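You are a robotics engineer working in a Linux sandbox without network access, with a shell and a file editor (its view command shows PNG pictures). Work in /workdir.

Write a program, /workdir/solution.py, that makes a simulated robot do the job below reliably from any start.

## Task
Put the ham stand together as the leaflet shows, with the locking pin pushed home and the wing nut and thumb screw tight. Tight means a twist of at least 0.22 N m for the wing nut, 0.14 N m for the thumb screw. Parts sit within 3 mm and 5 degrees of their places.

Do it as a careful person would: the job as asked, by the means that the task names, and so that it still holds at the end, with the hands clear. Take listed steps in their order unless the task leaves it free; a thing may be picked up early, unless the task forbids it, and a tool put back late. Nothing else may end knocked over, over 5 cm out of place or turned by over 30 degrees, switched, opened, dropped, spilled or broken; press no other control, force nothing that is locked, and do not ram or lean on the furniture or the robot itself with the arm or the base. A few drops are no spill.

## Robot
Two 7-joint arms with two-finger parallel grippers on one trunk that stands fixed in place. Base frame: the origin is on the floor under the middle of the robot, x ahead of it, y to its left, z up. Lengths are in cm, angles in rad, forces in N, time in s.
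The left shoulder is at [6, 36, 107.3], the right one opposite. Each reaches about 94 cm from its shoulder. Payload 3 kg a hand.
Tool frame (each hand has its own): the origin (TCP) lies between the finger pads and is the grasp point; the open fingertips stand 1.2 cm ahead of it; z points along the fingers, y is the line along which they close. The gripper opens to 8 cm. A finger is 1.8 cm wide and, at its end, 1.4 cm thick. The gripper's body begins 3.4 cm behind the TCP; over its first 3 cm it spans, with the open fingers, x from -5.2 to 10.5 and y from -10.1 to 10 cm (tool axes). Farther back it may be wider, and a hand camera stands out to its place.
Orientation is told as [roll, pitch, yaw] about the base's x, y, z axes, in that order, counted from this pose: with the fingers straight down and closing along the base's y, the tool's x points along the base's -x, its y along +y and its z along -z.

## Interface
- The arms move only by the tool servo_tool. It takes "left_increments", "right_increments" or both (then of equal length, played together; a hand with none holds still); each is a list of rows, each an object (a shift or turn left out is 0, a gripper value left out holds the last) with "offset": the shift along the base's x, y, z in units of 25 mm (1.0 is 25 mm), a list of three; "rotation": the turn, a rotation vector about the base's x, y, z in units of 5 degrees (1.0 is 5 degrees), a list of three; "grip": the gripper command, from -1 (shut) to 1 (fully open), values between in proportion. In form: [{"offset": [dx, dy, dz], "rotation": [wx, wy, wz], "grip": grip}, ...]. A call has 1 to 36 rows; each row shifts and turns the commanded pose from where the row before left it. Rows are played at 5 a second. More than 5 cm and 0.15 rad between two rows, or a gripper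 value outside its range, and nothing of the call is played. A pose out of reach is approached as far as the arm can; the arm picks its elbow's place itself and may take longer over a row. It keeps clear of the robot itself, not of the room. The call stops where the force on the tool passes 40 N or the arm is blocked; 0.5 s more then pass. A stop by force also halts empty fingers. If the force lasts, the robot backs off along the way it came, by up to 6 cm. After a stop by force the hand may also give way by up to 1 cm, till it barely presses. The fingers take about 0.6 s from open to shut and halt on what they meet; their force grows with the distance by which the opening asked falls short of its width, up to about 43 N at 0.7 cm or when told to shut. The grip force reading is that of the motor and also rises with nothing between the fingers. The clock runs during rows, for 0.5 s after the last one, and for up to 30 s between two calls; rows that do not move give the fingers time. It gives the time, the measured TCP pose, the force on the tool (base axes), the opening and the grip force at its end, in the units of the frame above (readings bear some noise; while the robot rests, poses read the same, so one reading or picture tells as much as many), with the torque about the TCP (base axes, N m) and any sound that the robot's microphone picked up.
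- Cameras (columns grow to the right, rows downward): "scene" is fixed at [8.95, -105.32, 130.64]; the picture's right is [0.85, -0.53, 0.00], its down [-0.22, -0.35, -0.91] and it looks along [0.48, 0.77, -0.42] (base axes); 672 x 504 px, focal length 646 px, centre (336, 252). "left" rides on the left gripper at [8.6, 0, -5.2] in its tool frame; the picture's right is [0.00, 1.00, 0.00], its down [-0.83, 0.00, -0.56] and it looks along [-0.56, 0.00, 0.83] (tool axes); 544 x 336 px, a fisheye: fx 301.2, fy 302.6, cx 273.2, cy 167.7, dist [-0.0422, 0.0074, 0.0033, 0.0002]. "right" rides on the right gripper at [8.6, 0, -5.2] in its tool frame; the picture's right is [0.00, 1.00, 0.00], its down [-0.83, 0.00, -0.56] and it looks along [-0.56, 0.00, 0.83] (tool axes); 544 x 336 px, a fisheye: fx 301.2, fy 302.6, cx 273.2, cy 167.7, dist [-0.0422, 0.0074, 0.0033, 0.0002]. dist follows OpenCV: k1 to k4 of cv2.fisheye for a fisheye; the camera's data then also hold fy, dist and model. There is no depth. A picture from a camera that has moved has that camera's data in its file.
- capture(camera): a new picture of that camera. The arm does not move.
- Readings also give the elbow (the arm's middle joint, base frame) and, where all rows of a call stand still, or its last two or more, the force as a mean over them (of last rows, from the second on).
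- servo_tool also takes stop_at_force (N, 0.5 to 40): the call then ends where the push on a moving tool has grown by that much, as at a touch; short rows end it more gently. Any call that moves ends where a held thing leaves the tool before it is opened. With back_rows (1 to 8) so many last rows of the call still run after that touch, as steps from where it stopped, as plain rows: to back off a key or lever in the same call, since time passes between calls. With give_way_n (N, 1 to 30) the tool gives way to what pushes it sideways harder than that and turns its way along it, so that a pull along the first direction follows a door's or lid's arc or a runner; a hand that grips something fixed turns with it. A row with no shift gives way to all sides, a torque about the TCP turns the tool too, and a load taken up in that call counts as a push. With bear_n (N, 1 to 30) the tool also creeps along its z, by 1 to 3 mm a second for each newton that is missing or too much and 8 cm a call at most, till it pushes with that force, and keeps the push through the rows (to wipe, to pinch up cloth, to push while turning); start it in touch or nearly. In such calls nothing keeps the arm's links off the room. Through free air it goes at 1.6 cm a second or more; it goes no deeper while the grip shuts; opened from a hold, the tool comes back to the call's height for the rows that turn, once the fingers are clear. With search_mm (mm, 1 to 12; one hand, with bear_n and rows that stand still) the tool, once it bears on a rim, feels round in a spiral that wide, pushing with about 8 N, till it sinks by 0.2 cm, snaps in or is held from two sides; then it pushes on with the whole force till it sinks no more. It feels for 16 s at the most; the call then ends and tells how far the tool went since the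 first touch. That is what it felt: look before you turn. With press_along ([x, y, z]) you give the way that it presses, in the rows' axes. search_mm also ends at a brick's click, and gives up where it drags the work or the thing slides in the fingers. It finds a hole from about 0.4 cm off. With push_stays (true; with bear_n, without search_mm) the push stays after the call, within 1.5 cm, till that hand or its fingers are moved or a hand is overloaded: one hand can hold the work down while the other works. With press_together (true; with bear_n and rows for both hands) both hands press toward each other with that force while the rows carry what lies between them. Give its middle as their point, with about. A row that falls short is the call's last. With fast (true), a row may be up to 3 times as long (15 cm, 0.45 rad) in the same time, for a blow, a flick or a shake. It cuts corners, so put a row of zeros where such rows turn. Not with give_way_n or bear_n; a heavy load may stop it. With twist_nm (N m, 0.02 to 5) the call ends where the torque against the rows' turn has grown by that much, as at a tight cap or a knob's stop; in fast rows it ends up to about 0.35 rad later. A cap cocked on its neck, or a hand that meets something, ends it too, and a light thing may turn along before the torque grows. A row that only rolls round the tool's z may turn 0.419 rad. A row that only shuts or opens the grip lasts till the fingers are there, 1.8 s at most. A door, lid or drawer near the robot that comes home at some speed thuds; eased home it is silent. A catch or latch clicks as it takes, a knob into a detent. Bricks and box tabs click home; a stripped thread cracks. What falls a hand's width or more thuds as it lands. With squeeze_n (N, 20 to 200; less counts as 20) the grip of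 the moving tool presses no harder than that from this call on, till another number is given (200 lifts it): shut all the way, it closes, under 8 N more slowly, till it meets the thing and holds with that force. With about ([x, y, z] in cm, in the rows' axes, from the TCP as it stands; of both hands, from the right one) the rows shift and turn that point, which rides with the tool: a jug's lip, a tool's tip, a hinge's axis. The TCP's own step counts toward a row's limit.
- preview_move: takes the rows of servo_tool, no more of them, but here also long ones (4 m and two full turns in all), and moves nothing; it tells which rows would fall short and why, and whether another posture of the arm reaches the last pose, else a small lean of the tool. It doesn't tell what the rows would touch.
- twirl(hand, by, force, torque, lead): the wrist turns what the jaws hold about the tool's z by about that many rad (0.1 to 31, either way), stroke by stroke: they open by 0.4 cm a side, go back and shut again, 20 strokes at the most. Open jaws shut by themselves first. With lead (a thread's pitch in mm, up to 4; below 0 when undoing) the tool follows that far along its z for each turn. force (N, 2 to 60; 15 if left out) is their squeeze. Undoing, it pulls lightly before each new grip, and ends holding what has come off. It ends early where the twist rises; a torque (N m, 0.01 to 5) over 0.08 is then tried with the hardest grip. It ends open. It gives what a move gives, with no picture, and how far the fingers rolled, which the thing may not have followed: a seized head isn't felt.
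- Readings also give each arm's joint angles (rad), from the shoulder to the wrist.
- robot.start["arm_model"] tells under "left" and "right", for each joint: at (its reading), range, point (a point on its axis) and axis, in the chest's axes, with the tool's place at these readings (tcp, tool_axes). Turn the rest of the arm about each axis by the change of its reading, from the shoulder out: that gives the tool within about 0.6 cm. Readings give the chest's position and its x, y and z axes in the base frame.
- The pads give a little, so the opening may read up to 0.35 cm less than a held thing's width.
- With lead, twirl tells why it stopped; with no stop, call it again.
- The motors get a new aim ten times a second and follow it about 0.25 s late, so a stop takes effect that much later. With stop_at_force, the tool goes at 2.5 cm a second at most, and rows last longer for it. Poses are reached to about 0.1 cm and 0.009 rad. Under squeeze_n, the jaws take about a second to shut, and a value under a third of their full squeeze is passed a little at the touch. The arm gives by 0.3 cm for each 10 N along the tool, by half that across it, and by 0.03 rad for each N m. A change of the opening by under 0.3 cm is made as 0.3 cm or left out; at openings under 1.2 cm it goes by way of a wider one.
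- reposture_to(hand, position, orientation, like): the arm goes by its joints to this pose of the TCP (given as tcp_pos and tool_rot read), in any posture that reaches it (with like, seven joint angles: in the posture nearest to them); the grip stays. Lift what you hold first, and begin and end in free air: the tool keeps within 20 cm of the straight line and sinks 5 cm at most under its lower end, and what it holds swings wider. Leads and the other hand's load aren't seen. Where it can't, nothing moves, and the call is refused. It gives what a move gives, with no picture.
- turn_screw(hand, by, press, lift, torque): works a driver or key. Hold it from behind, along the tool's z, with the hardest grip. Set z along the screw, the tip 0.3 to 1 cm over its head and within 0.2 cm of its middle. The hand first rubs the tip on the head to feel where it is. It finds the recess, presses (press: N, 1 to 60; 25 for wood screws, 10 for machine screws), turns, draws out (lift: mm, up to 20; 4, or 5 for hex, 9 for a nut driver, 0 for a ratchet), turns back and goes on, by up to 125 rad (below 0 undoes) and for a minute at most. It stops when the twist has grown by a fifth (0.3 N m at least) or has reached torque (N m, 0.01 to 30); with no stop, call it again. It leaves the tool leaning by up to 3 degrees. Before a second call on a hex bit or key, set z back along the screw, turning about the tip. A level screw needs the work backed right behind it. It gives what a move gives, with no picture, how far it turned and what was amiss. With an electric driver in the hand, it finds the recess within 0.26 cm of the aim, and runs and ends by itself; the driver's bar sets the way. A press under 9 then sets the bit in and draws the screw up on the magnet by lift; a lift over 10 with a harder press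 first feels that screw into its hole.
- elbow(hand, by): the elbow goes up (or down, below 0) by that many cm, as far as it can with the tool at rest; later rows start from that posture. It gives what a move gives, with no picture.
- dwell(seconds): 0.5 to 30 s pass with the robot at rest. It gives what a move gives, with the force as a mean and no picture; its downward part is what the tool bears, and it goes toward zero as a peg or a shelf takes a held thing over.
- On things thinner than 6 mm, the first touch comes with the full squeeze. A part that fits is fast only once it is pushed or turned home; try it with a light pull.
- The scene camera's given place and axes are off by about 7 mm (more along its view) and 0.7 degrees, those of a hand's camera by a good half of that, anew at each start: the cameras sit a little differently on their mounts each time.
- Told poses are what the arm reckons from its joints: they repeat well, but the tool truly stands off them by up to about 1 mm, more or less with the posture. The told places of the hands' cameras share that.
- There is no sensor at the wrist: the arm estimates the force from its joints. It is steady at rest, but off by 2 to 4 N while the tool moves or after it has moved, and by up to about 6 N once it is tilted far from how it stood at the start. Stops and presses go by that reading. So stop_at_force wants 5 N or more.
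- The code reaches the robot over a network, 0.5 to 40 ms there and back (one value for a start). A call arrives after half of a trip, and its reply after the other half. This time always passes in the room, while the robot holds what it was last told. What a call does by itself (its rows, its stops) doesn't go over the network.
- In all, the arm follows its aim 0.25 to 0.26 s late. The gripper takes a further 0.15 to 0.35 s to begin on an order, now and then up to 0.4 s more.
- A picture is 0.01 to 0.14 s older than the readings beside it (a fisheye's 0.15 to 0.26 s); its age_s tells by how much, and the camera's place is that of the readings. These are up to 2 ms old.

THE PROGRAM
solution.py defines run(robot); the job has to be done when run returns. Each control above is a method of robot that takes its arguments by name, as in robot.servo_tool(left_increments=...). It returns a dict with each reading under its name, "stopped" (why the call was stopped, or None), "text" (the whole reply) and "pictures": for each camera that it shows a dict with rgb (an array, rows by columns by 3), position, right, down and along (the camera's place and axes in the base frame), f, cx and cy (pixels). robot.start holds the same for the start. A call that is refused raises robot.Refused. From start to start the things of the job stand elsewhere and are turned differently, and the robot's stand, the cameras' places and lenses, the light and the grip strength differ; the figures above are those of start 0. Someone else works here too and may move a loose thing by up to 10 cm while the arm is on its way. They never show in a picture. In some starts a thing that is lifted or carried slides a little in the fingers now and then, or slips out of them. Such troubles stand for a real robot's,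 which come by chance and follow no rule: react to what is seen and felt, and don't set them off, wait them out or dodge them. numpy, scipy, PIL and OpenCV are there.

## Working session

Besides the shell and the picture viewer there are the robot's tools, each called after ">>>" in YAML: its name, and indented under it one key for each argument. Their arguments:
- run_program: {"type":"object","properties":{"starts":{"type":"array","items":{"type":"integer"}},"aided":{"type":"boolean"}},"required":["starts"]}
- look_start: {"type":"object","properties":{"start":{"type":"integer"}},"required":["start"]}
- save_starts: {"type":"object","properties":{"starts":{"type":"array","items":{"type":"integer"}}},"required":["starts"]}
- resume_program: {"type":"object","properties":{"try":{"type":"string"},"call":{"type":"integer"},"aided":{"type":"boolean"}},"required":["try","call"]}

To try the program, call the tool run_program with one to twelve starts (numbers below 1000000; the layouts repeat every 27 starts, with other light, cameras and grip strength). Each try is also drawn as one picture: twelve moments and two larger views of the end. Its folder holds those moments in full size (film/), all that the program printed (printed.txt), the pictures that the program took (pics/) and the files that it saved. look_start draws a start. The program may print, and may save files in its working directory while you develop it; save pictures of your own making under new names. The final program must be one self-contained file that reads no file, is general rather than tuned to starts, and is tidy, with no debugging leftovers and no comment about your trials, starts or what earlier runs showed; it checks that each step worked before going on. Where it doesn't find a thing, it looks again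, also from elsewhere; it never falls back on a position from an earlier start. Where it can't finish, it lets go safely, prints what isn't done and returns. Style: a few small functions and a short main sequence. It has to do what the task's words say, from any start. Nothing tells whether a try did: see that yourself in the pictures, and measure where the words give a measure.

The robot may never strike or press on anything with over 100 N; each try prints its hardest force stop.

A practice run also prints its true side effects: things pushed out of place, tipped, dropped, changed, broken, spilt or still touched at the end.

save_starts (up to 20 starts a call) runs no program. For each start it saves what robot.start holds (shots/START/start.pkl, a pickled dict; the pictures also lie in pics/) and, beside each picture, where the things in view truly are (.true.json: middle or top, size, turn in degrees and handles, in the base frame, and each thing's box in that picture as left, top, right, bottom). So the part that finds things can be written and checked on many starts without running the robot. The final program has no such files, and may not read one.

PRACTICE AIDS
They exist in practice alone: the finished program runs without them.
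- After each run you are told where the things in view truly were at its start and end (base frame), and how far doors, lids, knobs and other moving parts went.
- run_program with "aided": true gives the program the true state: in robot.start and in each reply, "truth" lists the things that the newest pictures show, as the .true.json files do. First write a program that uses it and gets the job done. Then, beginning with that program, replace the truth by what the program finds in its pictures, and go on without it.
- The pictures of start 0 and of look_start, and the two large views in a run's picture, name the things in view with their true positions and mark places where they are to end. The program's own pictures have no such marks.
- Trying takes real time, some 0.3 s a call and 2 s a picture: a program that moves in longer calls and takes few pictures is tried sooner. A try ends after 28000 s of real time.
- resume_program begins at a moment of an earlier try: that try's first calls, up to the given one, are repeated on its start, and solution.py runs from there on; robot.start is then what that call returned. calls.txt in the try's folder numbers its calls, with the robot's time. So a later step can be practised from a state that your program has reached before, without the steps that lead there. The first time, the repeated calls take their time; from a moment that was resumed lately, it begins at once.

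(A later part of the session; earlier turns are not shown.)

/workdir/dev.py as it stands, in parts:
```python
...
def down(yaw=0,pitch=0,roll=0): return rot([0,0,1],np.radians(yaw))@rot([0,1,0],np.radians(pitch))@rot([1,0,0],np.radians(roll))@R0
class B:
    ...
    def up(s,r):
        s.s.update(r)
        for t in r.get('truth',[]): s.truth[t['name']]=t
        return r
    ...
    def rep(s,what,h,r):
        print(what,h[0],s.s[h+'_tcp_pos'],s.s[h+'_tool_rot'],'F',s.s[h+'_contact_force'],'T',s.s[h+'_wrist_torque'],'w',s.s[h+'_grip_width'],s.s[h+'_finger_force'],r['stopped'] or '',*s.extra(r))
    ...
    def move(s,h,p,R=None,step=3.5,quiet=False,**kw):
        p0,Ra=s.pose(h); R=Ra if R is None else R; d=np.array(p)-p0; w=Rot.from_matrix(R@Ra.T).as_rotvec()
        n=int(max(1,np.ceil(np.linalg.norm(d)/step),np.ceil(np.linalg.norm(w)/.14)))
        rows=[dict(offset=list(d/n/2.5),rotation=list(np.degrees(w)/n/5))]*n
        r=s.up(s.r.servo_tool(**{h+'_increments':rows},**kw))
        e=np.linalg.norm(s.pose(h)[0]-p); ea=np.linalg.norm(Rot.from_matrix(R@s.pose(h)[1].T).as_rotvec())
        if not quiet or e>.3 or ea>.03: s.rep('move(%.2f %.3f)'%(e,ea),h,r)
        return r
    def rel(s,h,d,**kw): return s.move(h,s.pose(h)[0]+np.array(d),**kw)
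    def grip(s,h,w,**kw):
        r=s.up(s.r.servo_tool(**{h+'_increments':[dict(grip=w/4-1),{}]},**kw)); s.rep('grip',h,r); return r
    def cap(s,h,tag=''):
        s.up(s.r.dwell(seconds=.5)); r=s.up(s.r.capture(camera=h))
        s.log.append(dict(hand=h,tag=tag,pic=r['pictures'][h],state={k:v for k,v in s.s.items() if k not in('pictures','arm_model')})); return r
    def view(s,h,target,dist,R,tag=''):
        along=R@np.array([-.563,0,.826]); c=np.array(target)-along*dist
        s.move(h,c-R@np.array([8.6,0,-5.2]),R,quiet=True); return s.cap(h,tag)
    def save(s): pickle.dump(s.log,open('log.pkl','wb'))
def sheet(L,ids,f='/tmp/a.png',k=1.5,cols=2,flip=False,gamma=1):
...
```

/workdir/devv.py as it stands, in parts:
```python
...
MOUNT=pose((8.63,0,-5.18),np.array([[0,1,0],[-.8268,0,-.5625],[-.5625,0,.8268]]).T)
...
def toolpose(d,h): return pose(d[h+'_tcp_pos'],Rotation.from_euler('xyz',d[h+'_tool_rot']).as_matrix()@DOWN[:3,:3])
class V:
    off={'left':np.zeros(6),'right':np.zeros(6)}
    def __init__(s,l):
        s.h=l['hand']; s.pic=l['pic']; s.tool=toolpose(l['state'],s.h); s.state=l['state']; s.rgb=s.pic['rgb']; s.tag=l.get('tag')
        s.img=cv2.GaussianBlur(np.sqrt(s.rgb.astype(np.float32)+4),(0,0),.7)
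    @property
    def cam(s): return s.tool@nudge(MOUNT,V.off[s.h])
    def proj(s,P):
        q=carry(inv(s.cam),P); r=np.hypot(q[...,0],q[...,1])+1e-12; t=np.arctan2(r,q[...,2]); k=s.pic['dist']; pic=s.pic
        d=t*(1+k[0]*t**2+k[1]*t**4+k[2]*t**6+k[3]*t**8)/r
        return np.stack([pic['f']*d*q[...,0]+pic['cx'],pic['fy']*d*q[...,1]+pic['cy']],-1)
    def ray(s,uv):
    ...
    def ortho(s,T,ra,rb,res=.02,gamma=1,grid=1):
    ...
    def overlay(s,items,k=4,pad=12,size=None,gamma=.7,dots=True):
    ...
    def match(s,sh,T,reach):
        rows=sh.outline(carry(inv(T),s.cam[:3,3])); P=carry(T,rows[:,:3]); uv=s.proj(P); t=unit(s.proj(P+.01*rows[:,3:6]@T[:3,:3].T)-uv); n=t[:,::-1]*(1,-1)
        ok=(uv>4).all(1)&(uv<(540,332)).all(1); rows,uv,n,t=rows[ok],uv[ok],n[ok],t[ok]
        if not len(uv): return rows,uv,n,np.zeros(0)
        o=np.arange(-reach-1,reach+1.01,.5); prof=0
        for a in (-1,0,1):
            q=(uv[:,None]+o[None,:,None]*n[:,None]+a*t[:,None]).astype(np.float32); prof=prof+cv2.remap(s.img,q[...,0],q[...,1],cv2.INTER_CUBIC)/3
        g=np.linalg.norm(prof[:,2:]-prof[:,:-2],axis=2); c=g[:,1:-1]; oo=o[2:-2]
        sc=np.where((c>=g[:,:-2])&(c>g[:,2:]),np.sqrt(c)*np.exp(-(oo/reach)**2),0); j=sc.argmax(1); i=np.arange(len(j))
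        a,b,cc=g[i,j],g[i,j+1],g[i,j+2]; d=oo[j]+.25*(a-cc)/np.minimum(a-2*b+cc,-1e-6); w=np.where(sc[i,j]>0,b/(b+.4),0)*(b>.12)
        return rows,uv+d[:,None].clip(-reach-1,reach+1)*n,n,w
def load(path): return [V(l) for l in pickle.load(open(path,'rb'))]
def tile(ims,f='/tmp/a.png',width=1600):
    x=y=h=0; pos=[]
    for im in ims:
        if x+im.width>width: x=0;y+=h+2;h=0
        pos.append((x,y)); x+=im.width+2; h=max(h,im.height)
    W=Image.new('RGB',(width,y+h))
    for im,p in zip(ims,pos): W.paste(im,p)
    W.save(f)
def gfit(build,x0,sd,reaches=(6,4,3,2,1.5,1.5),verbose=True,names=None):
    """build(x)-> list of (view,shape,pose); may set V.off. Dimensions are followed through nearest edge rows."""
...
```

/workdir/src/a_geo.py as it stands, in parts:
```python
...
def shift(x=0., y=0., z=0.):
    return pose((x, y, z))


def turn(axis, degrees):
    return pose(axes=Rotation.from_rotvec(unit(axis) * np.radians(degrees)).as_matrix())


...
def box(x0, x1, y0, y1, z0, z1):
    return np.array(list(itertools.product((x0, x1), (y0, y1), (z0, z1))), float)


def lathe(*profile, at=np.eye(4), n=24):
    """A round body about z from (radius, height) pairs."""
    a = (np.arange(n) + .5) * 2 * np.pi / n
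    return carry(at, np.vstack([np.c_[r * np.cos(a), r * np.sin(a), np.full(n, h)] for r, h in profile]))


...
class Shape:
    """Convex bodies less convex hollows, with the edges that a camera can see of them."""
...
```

```bash
cd /workdir; cut -c1-260 runs/006_start0/printed.txt | head -22;  python3 -c "
from dev import *
L=pickle.load(open('runs/006_start0/log.pkl','rb'))
sheet(L,range(8,20),k=.73,cols=4,gamma=.7)"
```

```text
move(0.04 0.003) l [50.02, 30.0, 111.97] [0.0, -0.002, -0.002] F [0.3, -1.1, -1.0] T [0.06, -0.2, -0.15] w 8.0 0.0 
move(0.09 0.009) r [44.92, -5.03, 107.99] [0.0, -0.007, 0.005] F [2.5, 0.4, 0.4] T [-0.07, 0.43, 0.21] w 8.0 0.0 
move(0.15 0.006) r [42.12, -12.93, 107.95] [0.005, -0.972, 1.567] F [0.7, 0.2, 1.1] T [-0.17, 0.24, 0.04] w 8.0 0.1 
grip l [76.35, 14.52, 96.92] [0.0, 0.004, -0.002] F [-0.8, -1.0, -0.4] T [0.05, -0.24, -0.24] w 8.0 0.0 
move(0.52 0.007) l [76.47, 14.42, 88.01] [0.007, 0.0, 0.0] F [-1.5, 0.1, 7.8] T [0.42, 0.11, -0.09] w 8.0 0.1 
move(3.51 0.008) l [76.49, 14.38, 88.01] [0.007, 0.0, 0.004] F [-1.9, -1.5, 0.6] T [0.2, -0.13, -0.13] w 8.0 0.0 stopped in row 2 (left hand): the force on the tool changed by as much as was asked; the commanded pose now lies on the row's line, as far along as
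grip l [76.44, 14.48, 88.0] [0.002, -0.002, 0.005] F [0.2, -0.4, -0.5] T [0.03, 0.11, -0.09] w 5.91 25.4 
move(0.40 0.003) l [76.5, 14.49, 87.89] [-0.002, 0.002, -0.001] F [-0.3, 1.7, 6.1] T [0.03, 0.23, -0.01] w 5.91 24.7 
move(0.50 0.006) l [76.34, 14.57, 96.51] [-0.003, 0.004, -0.003] F [0.2, 0.5, -0.4] T [0.03, -0.12, -0.07] w 4.26 0.1 stopped in row 3 (left hand): the held thing left the tool; the commanded pose is now the measured one stopped in row 3 (left hand): the held 
move(0.76 0.010) l [76.43, 14.52, 88.26] [0.0, -0.01, 0.002] F [-6.3, 4.5, 14.1] T [-0.25, -0.04, 0.06] w 0.0 33.3 
move(3.71 0.012) l [76.5, 14.52, 88.26] [-0.004, -0.011, 0.004] F [-0.8, 1.1, 4.4] T [-0.09, -0.01, 0.04] w 0.0 33.3 stopped in row 2 (left hand): the force on the tool changed by as much as was asked; the commanded pose now lies on the row's line, as far alon
grip l [76.5, 14.51, 88.29] [-0.002, -0.009, 0.004] F [-1.4, -0.7, -0.9] T [0.01, -0.13, 0.03] w 7.98 0.1 
grip l [69.52, 12.45, 97.01] [-0.004, -0.002, 0.004] F [-0.5, -1.1, -1.4] T [0.17, -0.06, 0.03] w 4.48 0.1 
move(0.13 0.006) l [69.47, 12.52, 83.48] [0.004, 0.004, 0.0] F [-0.6, 0.1, 0.8] T [-0.13, -0.13, 0.07] w 4.48 0.0 
grip l [69.47, 12.45, 83.53] [0.002, 0.0, -0.002] F [-1.9, -4.7, -0.4] T [0.28, -0.08, 0.12] w 2.39 29.0 
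move(2.10 0.130) l [43.25, 2.65, 102.36] [-0.117, 0.024, 0.049] F [-0.1, 5.2, -1.9] T [-0.53, -0.07, 0.02] w 2.28 24.1 stopped in row 3 (right hand): the force on the tool passed its limit at 45 N (the readings are from after the stop) (hand on the other arm);
move(1.78 0.869) l [43.65, 1.59, 102.31] [-0.099, -0.013, -0.707] F [-0.3, -0.8, -1.3] T [-0.17, -0.09, 0.02] w 2.3 24.7 stopped in row 8 (left hand): the force on the tool passed its limit at 53 N (the readings are from after the stop) (hand on the other arm)
move(0.07 0.004) l [69.46, 12.5, 83.59] [-0.003, -0.002, 0.002] F [-0.3, 1.1, 0.4] T [-0.21, -0.18, -0.11] w 2.28 24.7  stops so far: 2, the hardest at 53 N
grip l [69.45, 12.51, 83.59] [-0.003, -0.002, 0.002] F [-0.3, 1.0, 0.0] T [-0.19, -0.16, -0.11] w 4.48 0.0  stops so far: 2, the hardest at 53 N
grip l [63.03, 12.44, 96.96] [0.007, -0.002, -0.005] F [1.1, 0.1, -1.4] T [0.06, 0.08, 0.05] w 4.98 0.1  stops so far: 2, the hardest at 53 N
move(0.11 0.005) l [63.0, 12.45, 84.5] [0.0, 0.002, -0.005] F [0.3, -0.3, 0.1] T [-0.04, -0.09, 0.07] w 4.98 0.0  stops so far: 2, the hardest at 53 N
grip l [63.03, 12.43, 84.42] [0.0, 0.002, -0.005] F [-0.1, -1.8, -0.7] T [0.12, -0.16, 0.09] w 2.87 26.0  stops so far: 2, the hardest at 53 N
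```

View /tmp/a.png

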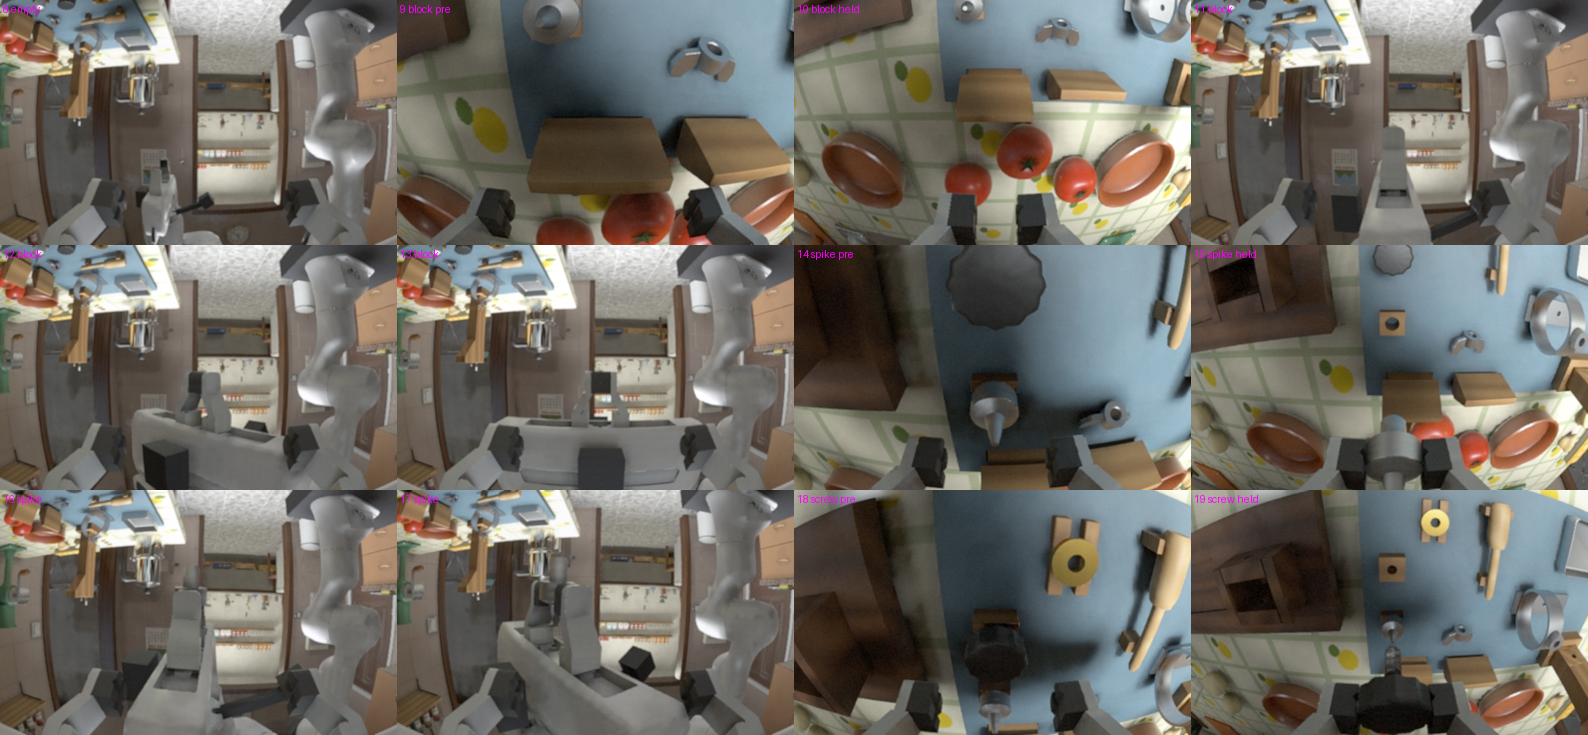

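```bash
cd /workdir; cut -c1-230 runs/006_start0/printed.txt | sed -n 23,40p;  python3 -c "
from dev import *
L=pickle.load(open('runs/006_start0/log.pkl','rb'))
sheet(L,range(20,32),k=.73,cols=4,gamma=.7)"
```

```text
move(3.19 0.064) l [43.49, 3.57, 103.16] [-0.056, 0.0, 0.032] F [-0.2, 0.6, -2.5] T [-0.25, -0.25, -0.07] w 2.87 25.2 stopped in row 3 (right hand): the force on the tool passed its limit at 40 N (the readings are from after the s
move(0.08 0.005) l [63.07, 12.49, 84.49] [0.0, 0.0, 0.005] F [-1.9, -0.6, -0.5] T [0.08, -0.2, 0.02] w 2.87 25.7  stops so far: 3, the hardest at 53 N
grip l [63.06, 12.48, 84.48] [0.0, 0.0, 0.005] F [-1.5, -0.5, -0.4] T [0.08, -0.15, 0.02] w 4.96 0.1  stops so far: 3, the hardest at 53 N
grip l [58.51, 16.15, 96.96] [-0.002, -0.001, -0.002] F [-1.5, 0.9, -1.9] T [-0.1, -0.38, 0.03] w 4.46 0.0  stops so far: 3, the hardest at 53 N
move(0.07 0.005) l [58.53, 16.18, 83.06] [-0.002, -0.004, -0.002] F [-0.6, 1.4, -1.6] T [-0.06, -0.15, 0.13] w 4.46 0.1  stops so far: 3, the hardest at 53 N
grip l [58.54, 16.19, 83.06] [-0.002, -0.004, -0.002] F [-0.6, 1.7, -1.9] T [-0.03, -0.14, 0.13] w 2.39 28.0  stops so far: 3, the hardest at 53 N
move(3.76 0.003) l [43.56, 4.26, 103.04] [0.002, 0.002, 0.002] F [0.7, -1.9, -1.7] T [0.13, -0.07, -0.1] w 2.39 27.1 stopped in row 3 (right hand): the force on the tool passed its limit at 40 N (the readings are from after the st
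move(0.49 0.008) l [58.49, 16.14, 83.54] [0.002, -0.007, 0.002] F [0.2, 1.0, -1.2] T [-0.16, -0.13, -0.06] w 2.34 24.7 stopped in row 3 (left hand): the force on the tool passed its limit at 40 N (the readings are from after the s
grip l [58.49, 16.15, 83.54] [0.002, -0.007, 0.002] F [0.4, 1.0, -2.0] T [-0.14, -0.12, -0.06] w 4.54 0.0  stops so far: 5, the hardest at 53 N
grip l [57.99, 21.97, 97.05] [-0.002, 0.0, 0.002] F [0.8, -0.2, -0.3] T [-0.07, 0.03, 0.04] w 4.54 0.1  stops so far: 5, the hardest at 53 N
move(0.09 0.005) l [57.96, 21.94, 83.24] [-0.005, 0.0, 0.002] F [-0.8, 1.7, -1.0] T [-0.26, -0.15, -0.11] w 4.54 0.1  stops so far: 5, the hardest at 53 N
grip l [57.98, 21.98, 83.26] [-0.004, 0.0, 0.002] F [-0.2, 1.9, -1.2] T [-0.37, -0.09, -0.15] w 2.91 26.3  stops so far: 5, the hardest at 53 N
move(0.38 0.002) l [58.11, 22.11, 85.95] [0.0, 0.0, 0.002] F [3.4, 3.7, -10.5] T [-0.03, -0.28, -0.17] w 2.91 25.6  stops so far: 5, the hardest at 53 N
move(0.54 0.007) l [57.89, 21.81, 97.49] [0.0, 0.0, -0.007] F [-0.3, -1.5, -6.9] T [-0.02, -0.32, -0.2] w 2.91 25.6  stops so far: 5, the hardest at 53 N
move(3.92 0.009) l [48.5, 12.48, 103.27] [0.0, 0.0, 0.009] F [-1.1, 0.9, -1.8] T [0.07, -0.13, 0.04] w 0.0 7.6 stopped in row 5 (left hand): the held thing left the tool; the commanded pose is now the measured one heard: thud, thu
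move(0.30 0.299) l [42.21, 4.21, 102.06] [0.011, -0.01, -2.843] F [0.7, 2.8, -1.2] T [-0.39, 0.0, -0.03] w 0.0 7.7 stopped in row 17 (right hand): the force on the tool passed its limit at 40 N (the readings are from after the sto
move(0.06 0.006) l [58.0, 22.06, 83.35] [0.0, -0.004, 0.004] F [-0.7, -1.6, -0.5] T [0.19, -0.14, -0.06] w 0.0 8.3  stops so far: 6, the hardest at 53 N
grip l [58.0, 22.03, 83.35] [0.0, -0.004, 0.004] F [-1.1, -1.3, -0.7] T [0.16, -0.18, -0.07] w 4.52 0.0  stops so far: 6, the hardest at 53 N
```

View /tmp/a.png

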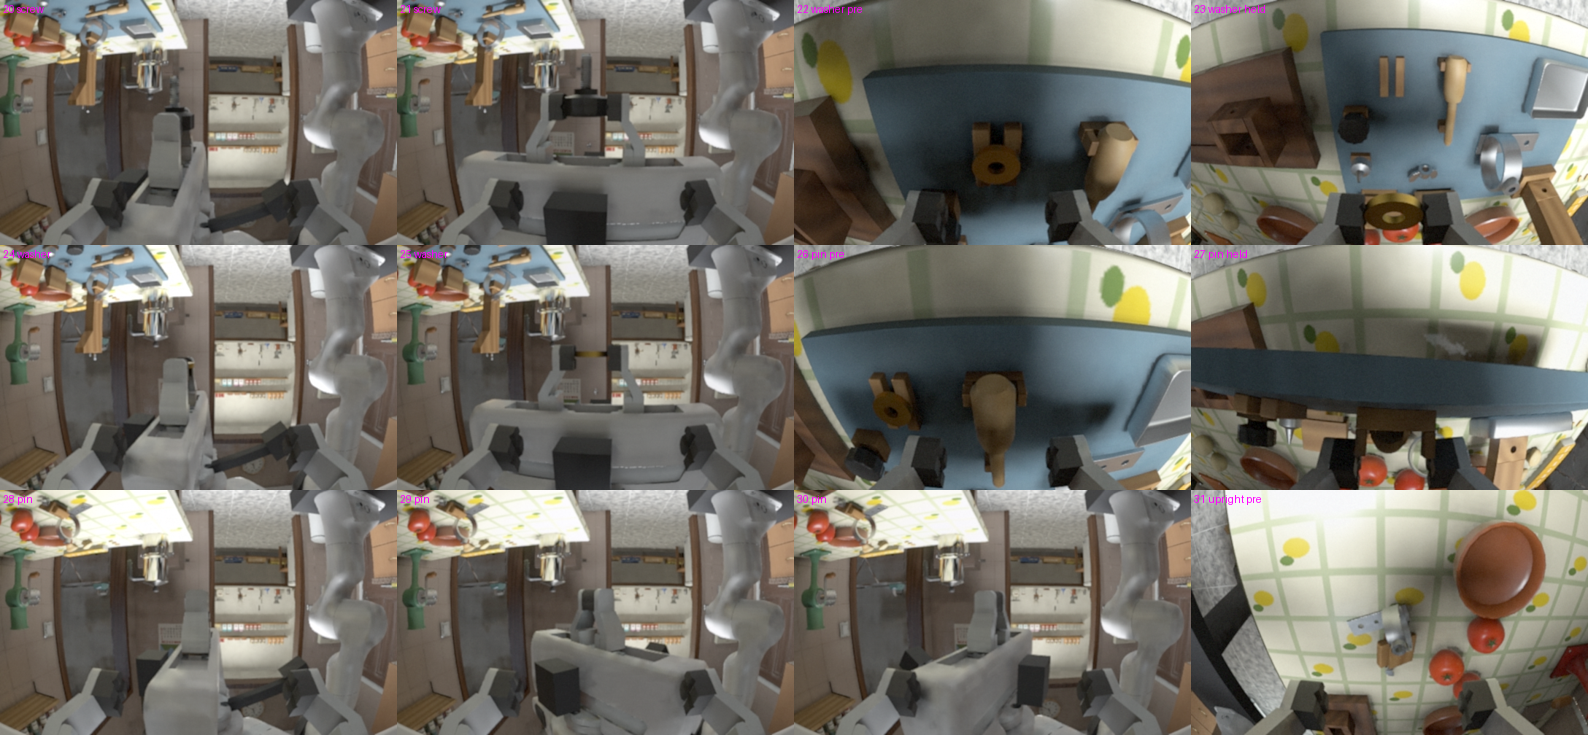

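```bash
cd /workdir
cat > t1.py <<'E'
from devv import *
Vs=load('runs/005_start0/log.pkl'); Ws=load('runs/006_start0/log.pkl')
V.off=pickle.load(open('off0.pkl','rb'))
from functools import lru_cache
@lru_cache(None)
def base(h,sx,sl,sw,ol,ow,rx,rl,rw,tx,ty,tl,tw,hr,pz,pr):
    return Shape([box(-20,20,-7.5,7.5,0,h),box(sx-ol,sx+ol,-ow,ow,h,7)],
      [box(sx-sl,sx+sl,-sw,sw,1.5,7),box(rx-rl,rx+rl,-rw,rw,h-.25,h),box(tx-tl,tx+tl,ty-tw,ty+tw,h-1.5,h),box(tx-tl,tx+tl,-ty-tw,-ty+tw,h-1.5,h),lathe((hr,h-1.5),(hr,h),at=shift(tx)),lathe((pr,-ow),(pr,ow),at=shift(sx,0,pz)@turn(X,90))],step=.5)
board=Shape([box(-17.5,17.5,-12.5,12.5,0,1.4)],step=.5)
def build(x):
    V.off['left']=x[:6]; V.off['right']=x[6:12]
    Tb=shift(x[12],x[13],x[14])@turn(Z,x[15]); Tp=shift(x[16],x[17],x[14])@turn(Z,x[18])
    return [(v,s,T) for v in Vs[:12] for s,T in ((base(*x[19:]),Tb),(board,Tp))]+[(v,base(*x[19:]),Tb) for v in Ws[:8]]+[(Ws[i],board,Tp) for i in (14,15,18,19,22,23,26)]
x=gfit(build,[*V.off['left'],*V.off['right'],63.9,-13.7,80.1,-86.3,66.5,27,-90,2.6,-13.7,2.55,1.55,3.75,3.15,0,5.6,3.6,12.5,4.7,2.55,.7,.6,5,.45],([.3]*3+[.007]*3)*2+[1,1,1,3,1,1,3]+[.3]*16,names='lx ly lz a b c rx ry rz a b c bx by z yaw px py yaw h sx sl sw ol ow rx rl rw tx ty tl tw hr pz pr'.split(),reaches=(6,4,3,2,1.5,1.5))
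pickle.dump(V.off,open('off0.pkl','wb'))
it=build(x)
tile([v.overlay([(s,T)],size=790,gamma=.5) for v,s,T in [it[24+i] for i in (0,2,4,5,6,7)]])
E
time python3 t1.py
```

```text
n 12892 inl 0.74 med 0.33
lx=-0.784(0.011) ly=-0.104(0.017) lz=0.813(0.019) a=-0.001(0.000) b=0.007(0.000) c=-0.002(0.000) rx=-0.301(0.009) ry=-0.291(0.009) rz=-0.019(0.015) a=0.002(0.000) b=-0.001(0.000) c=-0.004(0.000) bx=63.901(0.003) by=-13.557(0.008) z=79.980(0.014) yaw=-86.253(0.014) px=66.532(0.007) py=26.972(0.008) yaw=-90.090(0.028) h=2.716(0.011) sx=-13.497(0.010) sl=2.629(0.013) sw=1.507(0.007) ol=3.698(0.008) ow=3.128(0.006) rx=0.096(0.011) rl=5.563(0.008) rw=3.705(0.006) tx=12.550(0.014) ty=4.718(0.007) tl=2.479(0.016) tw=0.740(0.007) hr=0.552(0.010) pz=5.184(0.031) pr=0.487(0.023)
real	0m11.647s
user	0m11.850s
sys	0m0.365s
```

View /tmp/a.png

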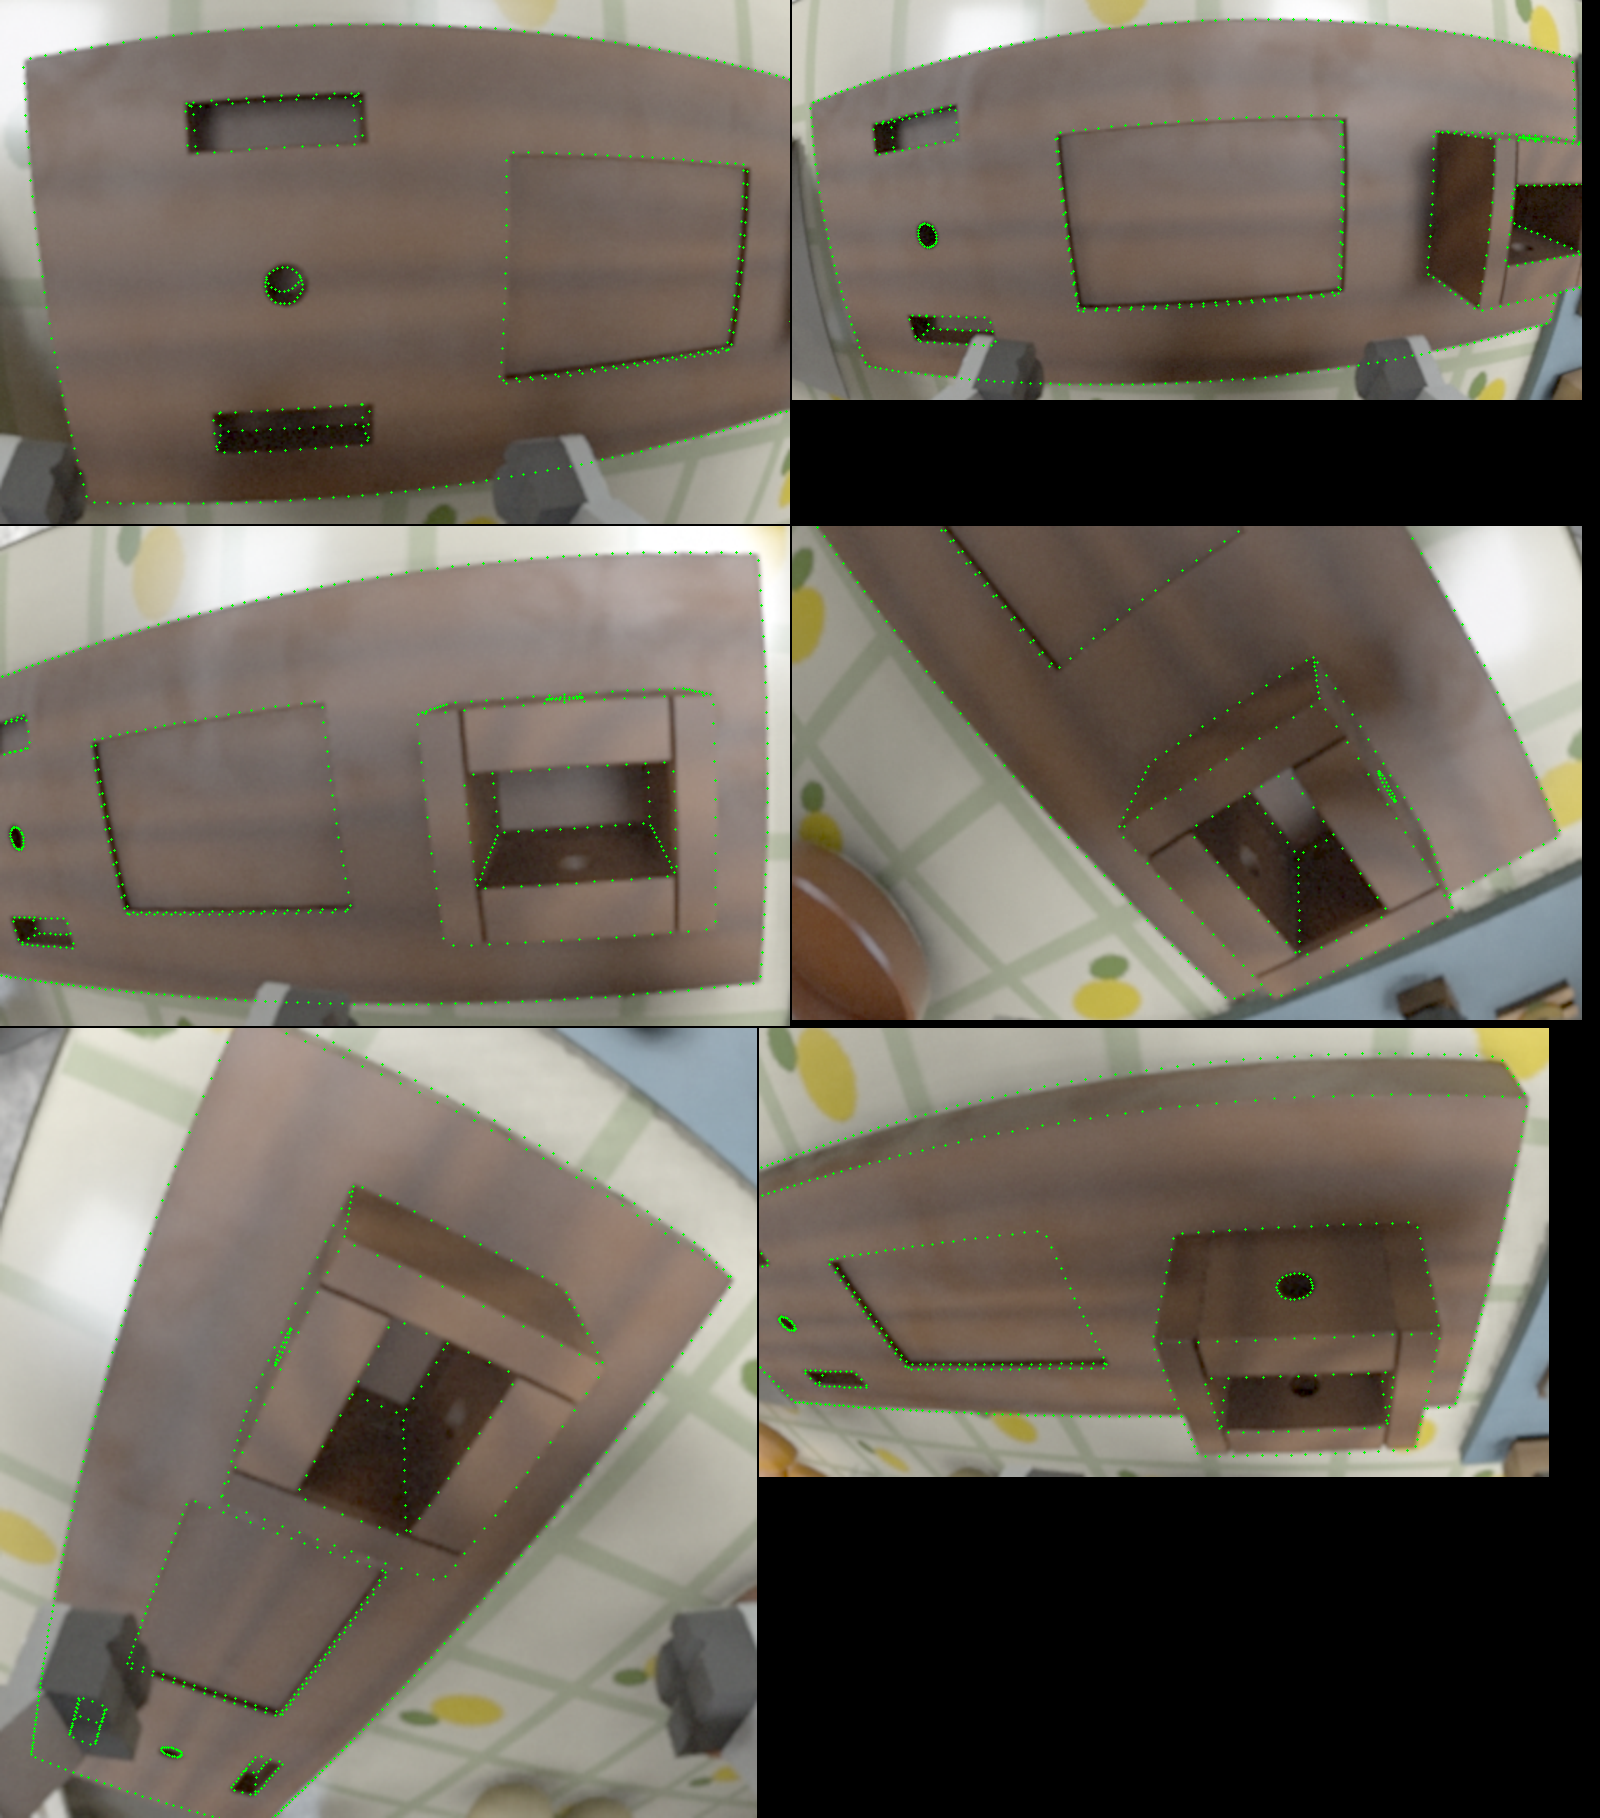

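```bash
cd /workdir; cat > t2.py <<'E'
from devv import *
Vs=load('runs/005_start0/log.pkl'); Ws=load('runs/006_start0/log.pkl')
V.off=pickle.load(open('off0.pkl','rb'))
ims=[]
for v in (Ws[0],Vs[1],Vs[24],Vs[27]):
    a=(255*(v.rgb[225:336,40:500]/255.)**.5).astype(np.uint8); ims.append(Image.fromarray(a).resize((int(460*1.73),int(111*1.73)),Image.BICUBIC))
for i in (13,25,21):
    L=toolpose(Ws[i].state,'left'); ims.append(Ws[i].ortho(L@shift(-.9)@pose(axes=np.array([Y,Z,X]).T),(-4,4),(-5,4),.02,.7))
i=13;L=toolpose(Ws[i].state,'left'); ims.append(Ws[i].ortho(L@shift(-2)@pose(axes=np.array([Y,Z,X]).T),(-11,11),(-9,2),.03,.7))
for i in (11,):
    L=toolpose(Ws[i].state,'left'); ims.append(Ws[i].ortho(L@shift(0,-1)@pose(axes=np.array([X,Z,-Y]).T),(-6,12),(-9,3),.025,.7))
tile(ims)
# edge profile
v=Ws[0]; print(v.rgb[100:104,30:60].mean((0,2)).round())
E
python3 t2.py
```

```text
[132. 141. 145. 146. 144. 144. 144. 144. 143. 143. 143. 143. 142. 142.
 142. 143. 142. 142. 142. 141. 141. 142. 142. 142. 142. 142. 142. 142.
 142. 142.]
```

View /tmp/a.png

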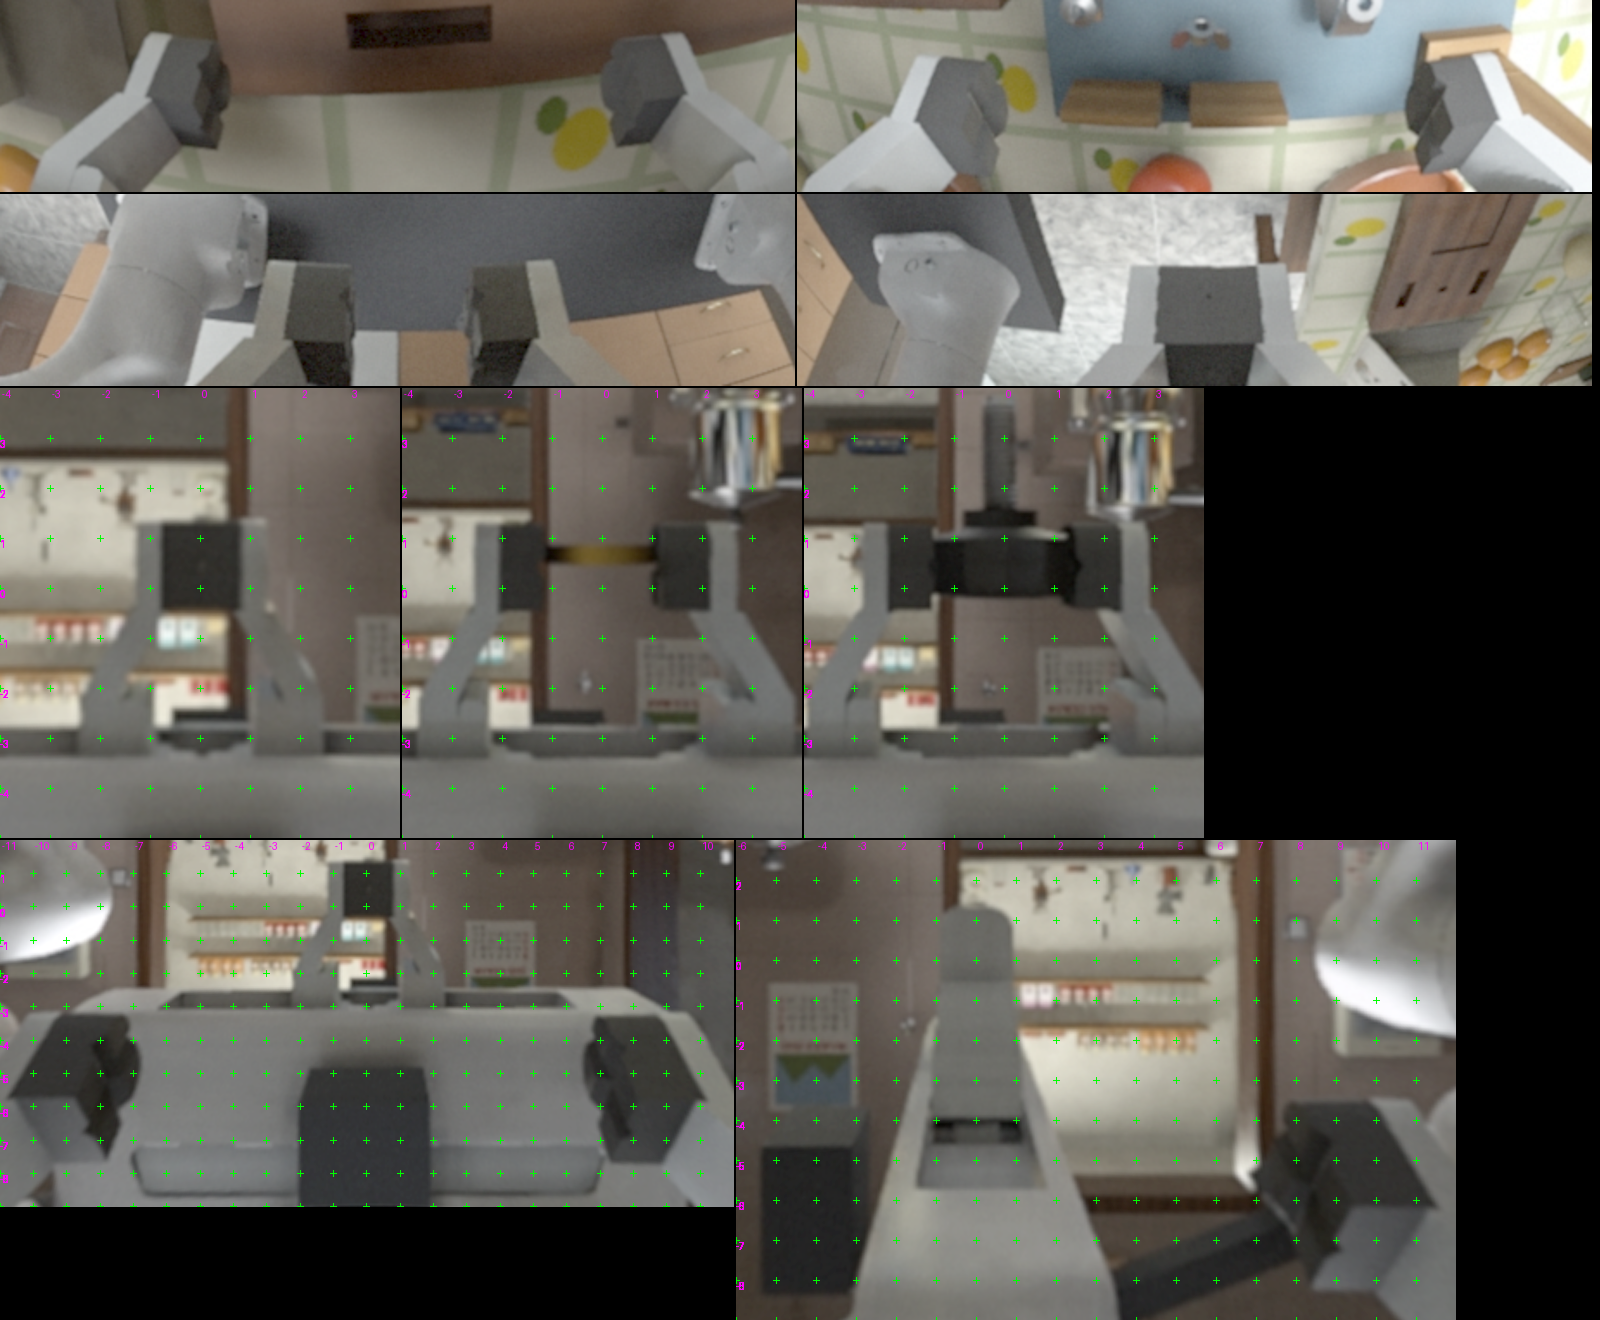

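```bash
cd /workdir; python3 - <<'E'
s=open('devv.py').read()
s=s.replace("cv2.GaussianBlur(np.sqrt(s.rgb.astype(np.float32)+4),(0,0),.7)","cv2.GaussianBlur((s.rgb.astype(np.float32)/255+1e-3)**V.G*255,(0,0),.7)")
s=s.replace("    off={'left'","    G=1; lens={'left':np.zeros(3),'right':np.zeros(3)}\n    off={'left'")
s=s.replace("return np.stack([pic['f']*d*q[...,0]+pic['cx'],pic['fy']*d*q[...,1]+pic['cy']],-1)","L=V.lens[s.h]; d=d*(1+L[0]); return np.stack([pic['f']*d*q[...,0]+pic['cx']+L[1],pic['fy']*d*q[...,1]+pic['cy']+L[2]],-1)")
s=s.replace("g=np.linalg.norm(prof[:,2:]-prof[:,:-2],axis=2); c=g","g=np.linalg.norm(prof[:,2:]-prof[:,:-2],axis=2)/(2*np.sqrt(prof.mean((1,2))+8))[:,None]; c=g")
open('devv.py','w').write(s)
E
cat > t1.py <<'E'
from devv import *
V.G=float(sys.argv[1]); LS=float(sys.argv[2])
Vs=load('runs/005_start0/log.pkl'); Ws=load('runs/006_start0/log.pkl')
V.off=pickle.load(open('off0.pkl','rb'))
from functools import lru_cache
@lru_cache(None)
def base(h,sx,sl,sw,ol,ow,rx,rl,rw,tx,ty,tl,tw,hr,pz,pr):
    return Shape([box(-20,20,-7.5,7.5,0,h),box(sx-ol,sx+ol,-ow,ow,h,7)],
      [box(sx-sl,sx+sl,-sw,sw,h,7),box(rx-rl,rx+rl,-rw,rw,h-.3,h),box(tx-tl,tx+tl,ty-tw,ty+tw,h-1.8,h),box(tx-tl,tx+tl,-ty-tw,-ty+tw,h-1.8,h),lathe((hr,h-1.8),(hr,h),at=shift(tx)),lathe((pr,-ow),(pr,ow),at=shift(sx,0,pz)@turn(X,90))],step=.5)
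board=Shape([box(-17.5,17.5,-12.5,12.5,0,1.4)],step=.5)
def build(x):
    V.off['left']=x[:6]; V.off['right']=x[6:12]; V.lens['left']=x[-6:-3]; V.lens['right']=x[-3:]
    Tb=shift(x[12],x[13],x[14])@turn(Z,x[15]); Tp=shift(x[16],x[17],x[14])@turn(Z,x[18]); B=base(*x[19:-6])
    return [(v,s,T) for v in Vs[:12] for s,T in ((B,Tb),(board,Tp))]+[(v,B,Tb) for v in Ws[:8]]+[(Ws[i],board,Tp) for i in (14,15,18,19,22,23,26)]
x=gfit(build,[*V.off['left'],*V.off['right'],63.9,-13.56,80,-86.3,66.5,27,-90,2.8,-13.5,2.55,1.55,3.75,3.15,0,5.6,3.6,12.5,4.7,2.55,.7,.6,5.1,.48]+[0]*6,([.3]*3+[.007]*3)*2+[1,1,1,3,1,1,3]+[.3]*16+[.02*LS,LS,LS]*2,names='lx ly lz a b c rx ry rz a b c bx by z yaw px py yaw h sx sl sw ol ow rx rl rw tx ty tl tw hr pz pr f cx cy f cx cy'.split(),reaches=(4,3,2,2,1.5,1.5))
pickle.dump(V.off,open('off1.pkl','wb'))
E
python3 t1.py 2.2 1e-4; python3 t1.py 1 1e-4;  python3 t1.py 1 1
```

```text
n 12950 inl 0.79 med 0.28
lx=-0.791(0.012) ly=-0.101(0.018) lz=0.803(0.021) a=-0.001(0.000) b=0.008(0.000) c=-0.002(0.000) rx=-0.337(0.011) ry=-0.289(0.010) rz=-0.004(0.016) a=0.002(0.000) b=-0.001(0.000) c=-0.004(0.000) bx=63.897(0.004) by=-13.541(0.008) z=80.057(0.016) yaw=-86.265(0.016) px=66.524(0.008) py=26.976(0.008) yaw=-90.124(0.029) h=2.699(0.013) sx=-13.454(0.012) sl=2.670(0.014) sw=1.582(0.008) ol=3.659(0.010) ow=3.142(0.008) rx=0.001(0.013) rl=5.667(0.010) rw=3.698(0.008) tx=12.514(0.013) ty=4.704(0.007) tl=2.578(0.015) tw=0.784(0.007) hr=0.672(0.009) pz=5.156(0.053) pr=0.555(0.043) f=0.000(0.000) cx=-0.000(0.000) cy=0.000(0.000) f=0.000(0.000) cx=-0.000(0.000) cy=-0.000(0.000)
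n 12945 inl 0.75 med 0.32
lx=-0.788(0.011) ly=-0.097(0.017) lz=0.816(0.019) a=-0.001(0.000) b=0.007(0.000) c=-0.002(0.000) rx=-0.321(0.009) ry=-0.291(0.009) rz=-0.023(0.015) a=0.002(0.000) b=-0.001(0.000) c=-0.004(0.000) bx=63.900(0.003) by=-13.552(0.008) z=79.995(0.014) yaw=-86.261(0.014) px=66.531(0.007) py=26.977(0.008) yaw=-90.104(0.028) h=2.722(0.011) sx=-13.507(0.010) sl=2.644(0.012) sw=1.531(0.007) ol=3.687(0.008) ow=3.126(0.006) rx=-0.013(0.011) rl=5.659(0.009) rw=3.699(0.006) tx=12.538(0.013) ty=4.716(0.007) tl=2.527(0.016) tw=0.745(0.006) hr=0.599(0.009) pz=5.183(0.029) pr=0.509(0.021) f=-0.000(0.000) cx=0.000(0.000) cy=0.000(0.000) f=0.000(0.000) cx=-0.000(0.000) cy=-0.000(0.000)
n 12945 inl 0.75 med 0.32
lx=-0.797(0.019) ly=-0.101(0.018) lz=0.833(0.034) a=-0.002(0.002) b=0.007(0.001) c=-0.002(0.001) rx=-0.309(0.014) ry=-0.293(0.009) rz=-0.043(0.021) a=0.003(0.002) b=-0.001(0.001) c=-0.004(0.001) bx=63.900(0.003) by=-13.553(0.008) z=79.988(0.014) yaw=-86.260(0.014) px=66.533(0.007) py=26.977(0.008) yaw=-90.097(0.029) h=2.730(0.011) sx=-13.506(0.010) sl=2.649(0.012) sw=1.533(0.006) ol=3.693(0.008) ow=3.127(0.006) rx=-0.018(0.011) rl=5.652(0.009) rw=3.700(0.006) tx=12.536(0.013) ty=4.717(0.007) tl=2.527(0.015) tw=0.745(0.006) hr=0.598(0.009) pz=5.192(0.029) pr=0.509(0.021) f=-0.000(0.001) cx=0.261(0.659) cy=0.240(0.336) f=0.001(0.001) cx=-0.292(0.568) cy=0.065(0.293)
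```

```bash
cd /workdir; cp off1.pkl off0.pkl
cat > solution.py <<'E'
import sys; sys.path.insert(0,'/workdir')
from dev import *
def run(robot):
    b=B(robot)
    try: go(b)
    finally: b.save()
L,R='left','right'
def go(b):
    b.move(R,[42,-45,112],down(0))
    b.move(L,[55,30,114],down(0))
    for t,d,yaw,p in (([75,38,101.5],15,0,10),([75,38,101.5],15,-90,10),([75,38,101.5],15,-50,-15),([75,38,97],22,0,-45),([75,38,88],24,0,-25)):
        b.view(L,t,d,down(yaw,p),'upright')
    b.move(L,[62,38,110],down(0)); b.move(L,[75,38,108],down(-90)); b.grip(L,5)
    b.move(L,[75,38,100.4],down(-90),step=1,stop_at_force=8); b.grip(L,0,squeeze_n=60)
    assert abs(b.s['left_grip_width']-2.9)<.2
    b.rel(L,[0,0,4],step=1); b.move(L,[75,38,112],down(-90)); b.cap(L,'held')
    a=np.radians(-86.26); c=np.array([63.9,-13.55])+(-13.5+1.4)*np.array([np.cos(a),np.sin(a)])
    b.move(L,[*c,112],down(-86.3))
    b.view(R,[63,0,98],25,down(20,-50),'upright foot')
    b.move(L,[*c,106.6],down(-86.3)); b.cap(L,'over socket')
    b.move(L,[*c,102],down(-86.3),step=1,stop_at_force=8)
    r=b.up(b.r.servo_tool(left_increments=[{}]*10,bear_n=10,search_mm=5)); b.rep('search',L,r)
    b.cap(L,'socket'); b.cap(R,'socket'); print(b.truth['upright arm'])
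    b.move(R,[42,-45,112],down(0))
    b.grip(L,5); b.rel(L,[0,0,10]); b.grip(L,8); b.move(L,[60,30,112],down(-90))
    for t,d,yaw,p in (([67,31,85],17,-90,25),([67,31,85],17,-90,-10),([67,31,85],17,-45,-10),([67,31,85],17,0,-20),([67,31,85],17,0,25),([58.7,37.5,82.5],17,0,25),([58.7,37.5,82.5],17,0,-10),([58.7,37.5,82.5],17,-80,0)):
        b.view(L,t,d,down(yaw,p),'collar/dish')
    b.move(L,[60,30,102],down(0))
    for t,d,yaw,p in (([71.7,20.2,82],16,0,10),([71.7,20.2,82],17,-70,0),([76,22,84],19,-90,-10),([76,20,84],18,0,-15),([60,22,83],16,0,20),([60,22,83],17,-80,-5),([75,39,83],16,0,0)):
        b.view(L,t,d,down(yaw,p),'nut/block/pin')
    b.move(L,[60,30,105],down(0)); b.move(L,[45,36,110],down(0))
    b.view(L,[66,22,83],25,down(0,-45),'front')
    b.view(L,[66,32,83],25,down(0,-45),'front')
    b.view(L,[60,16,83],17,down(0,-45),'front')
E
```

```text
(no output)
```

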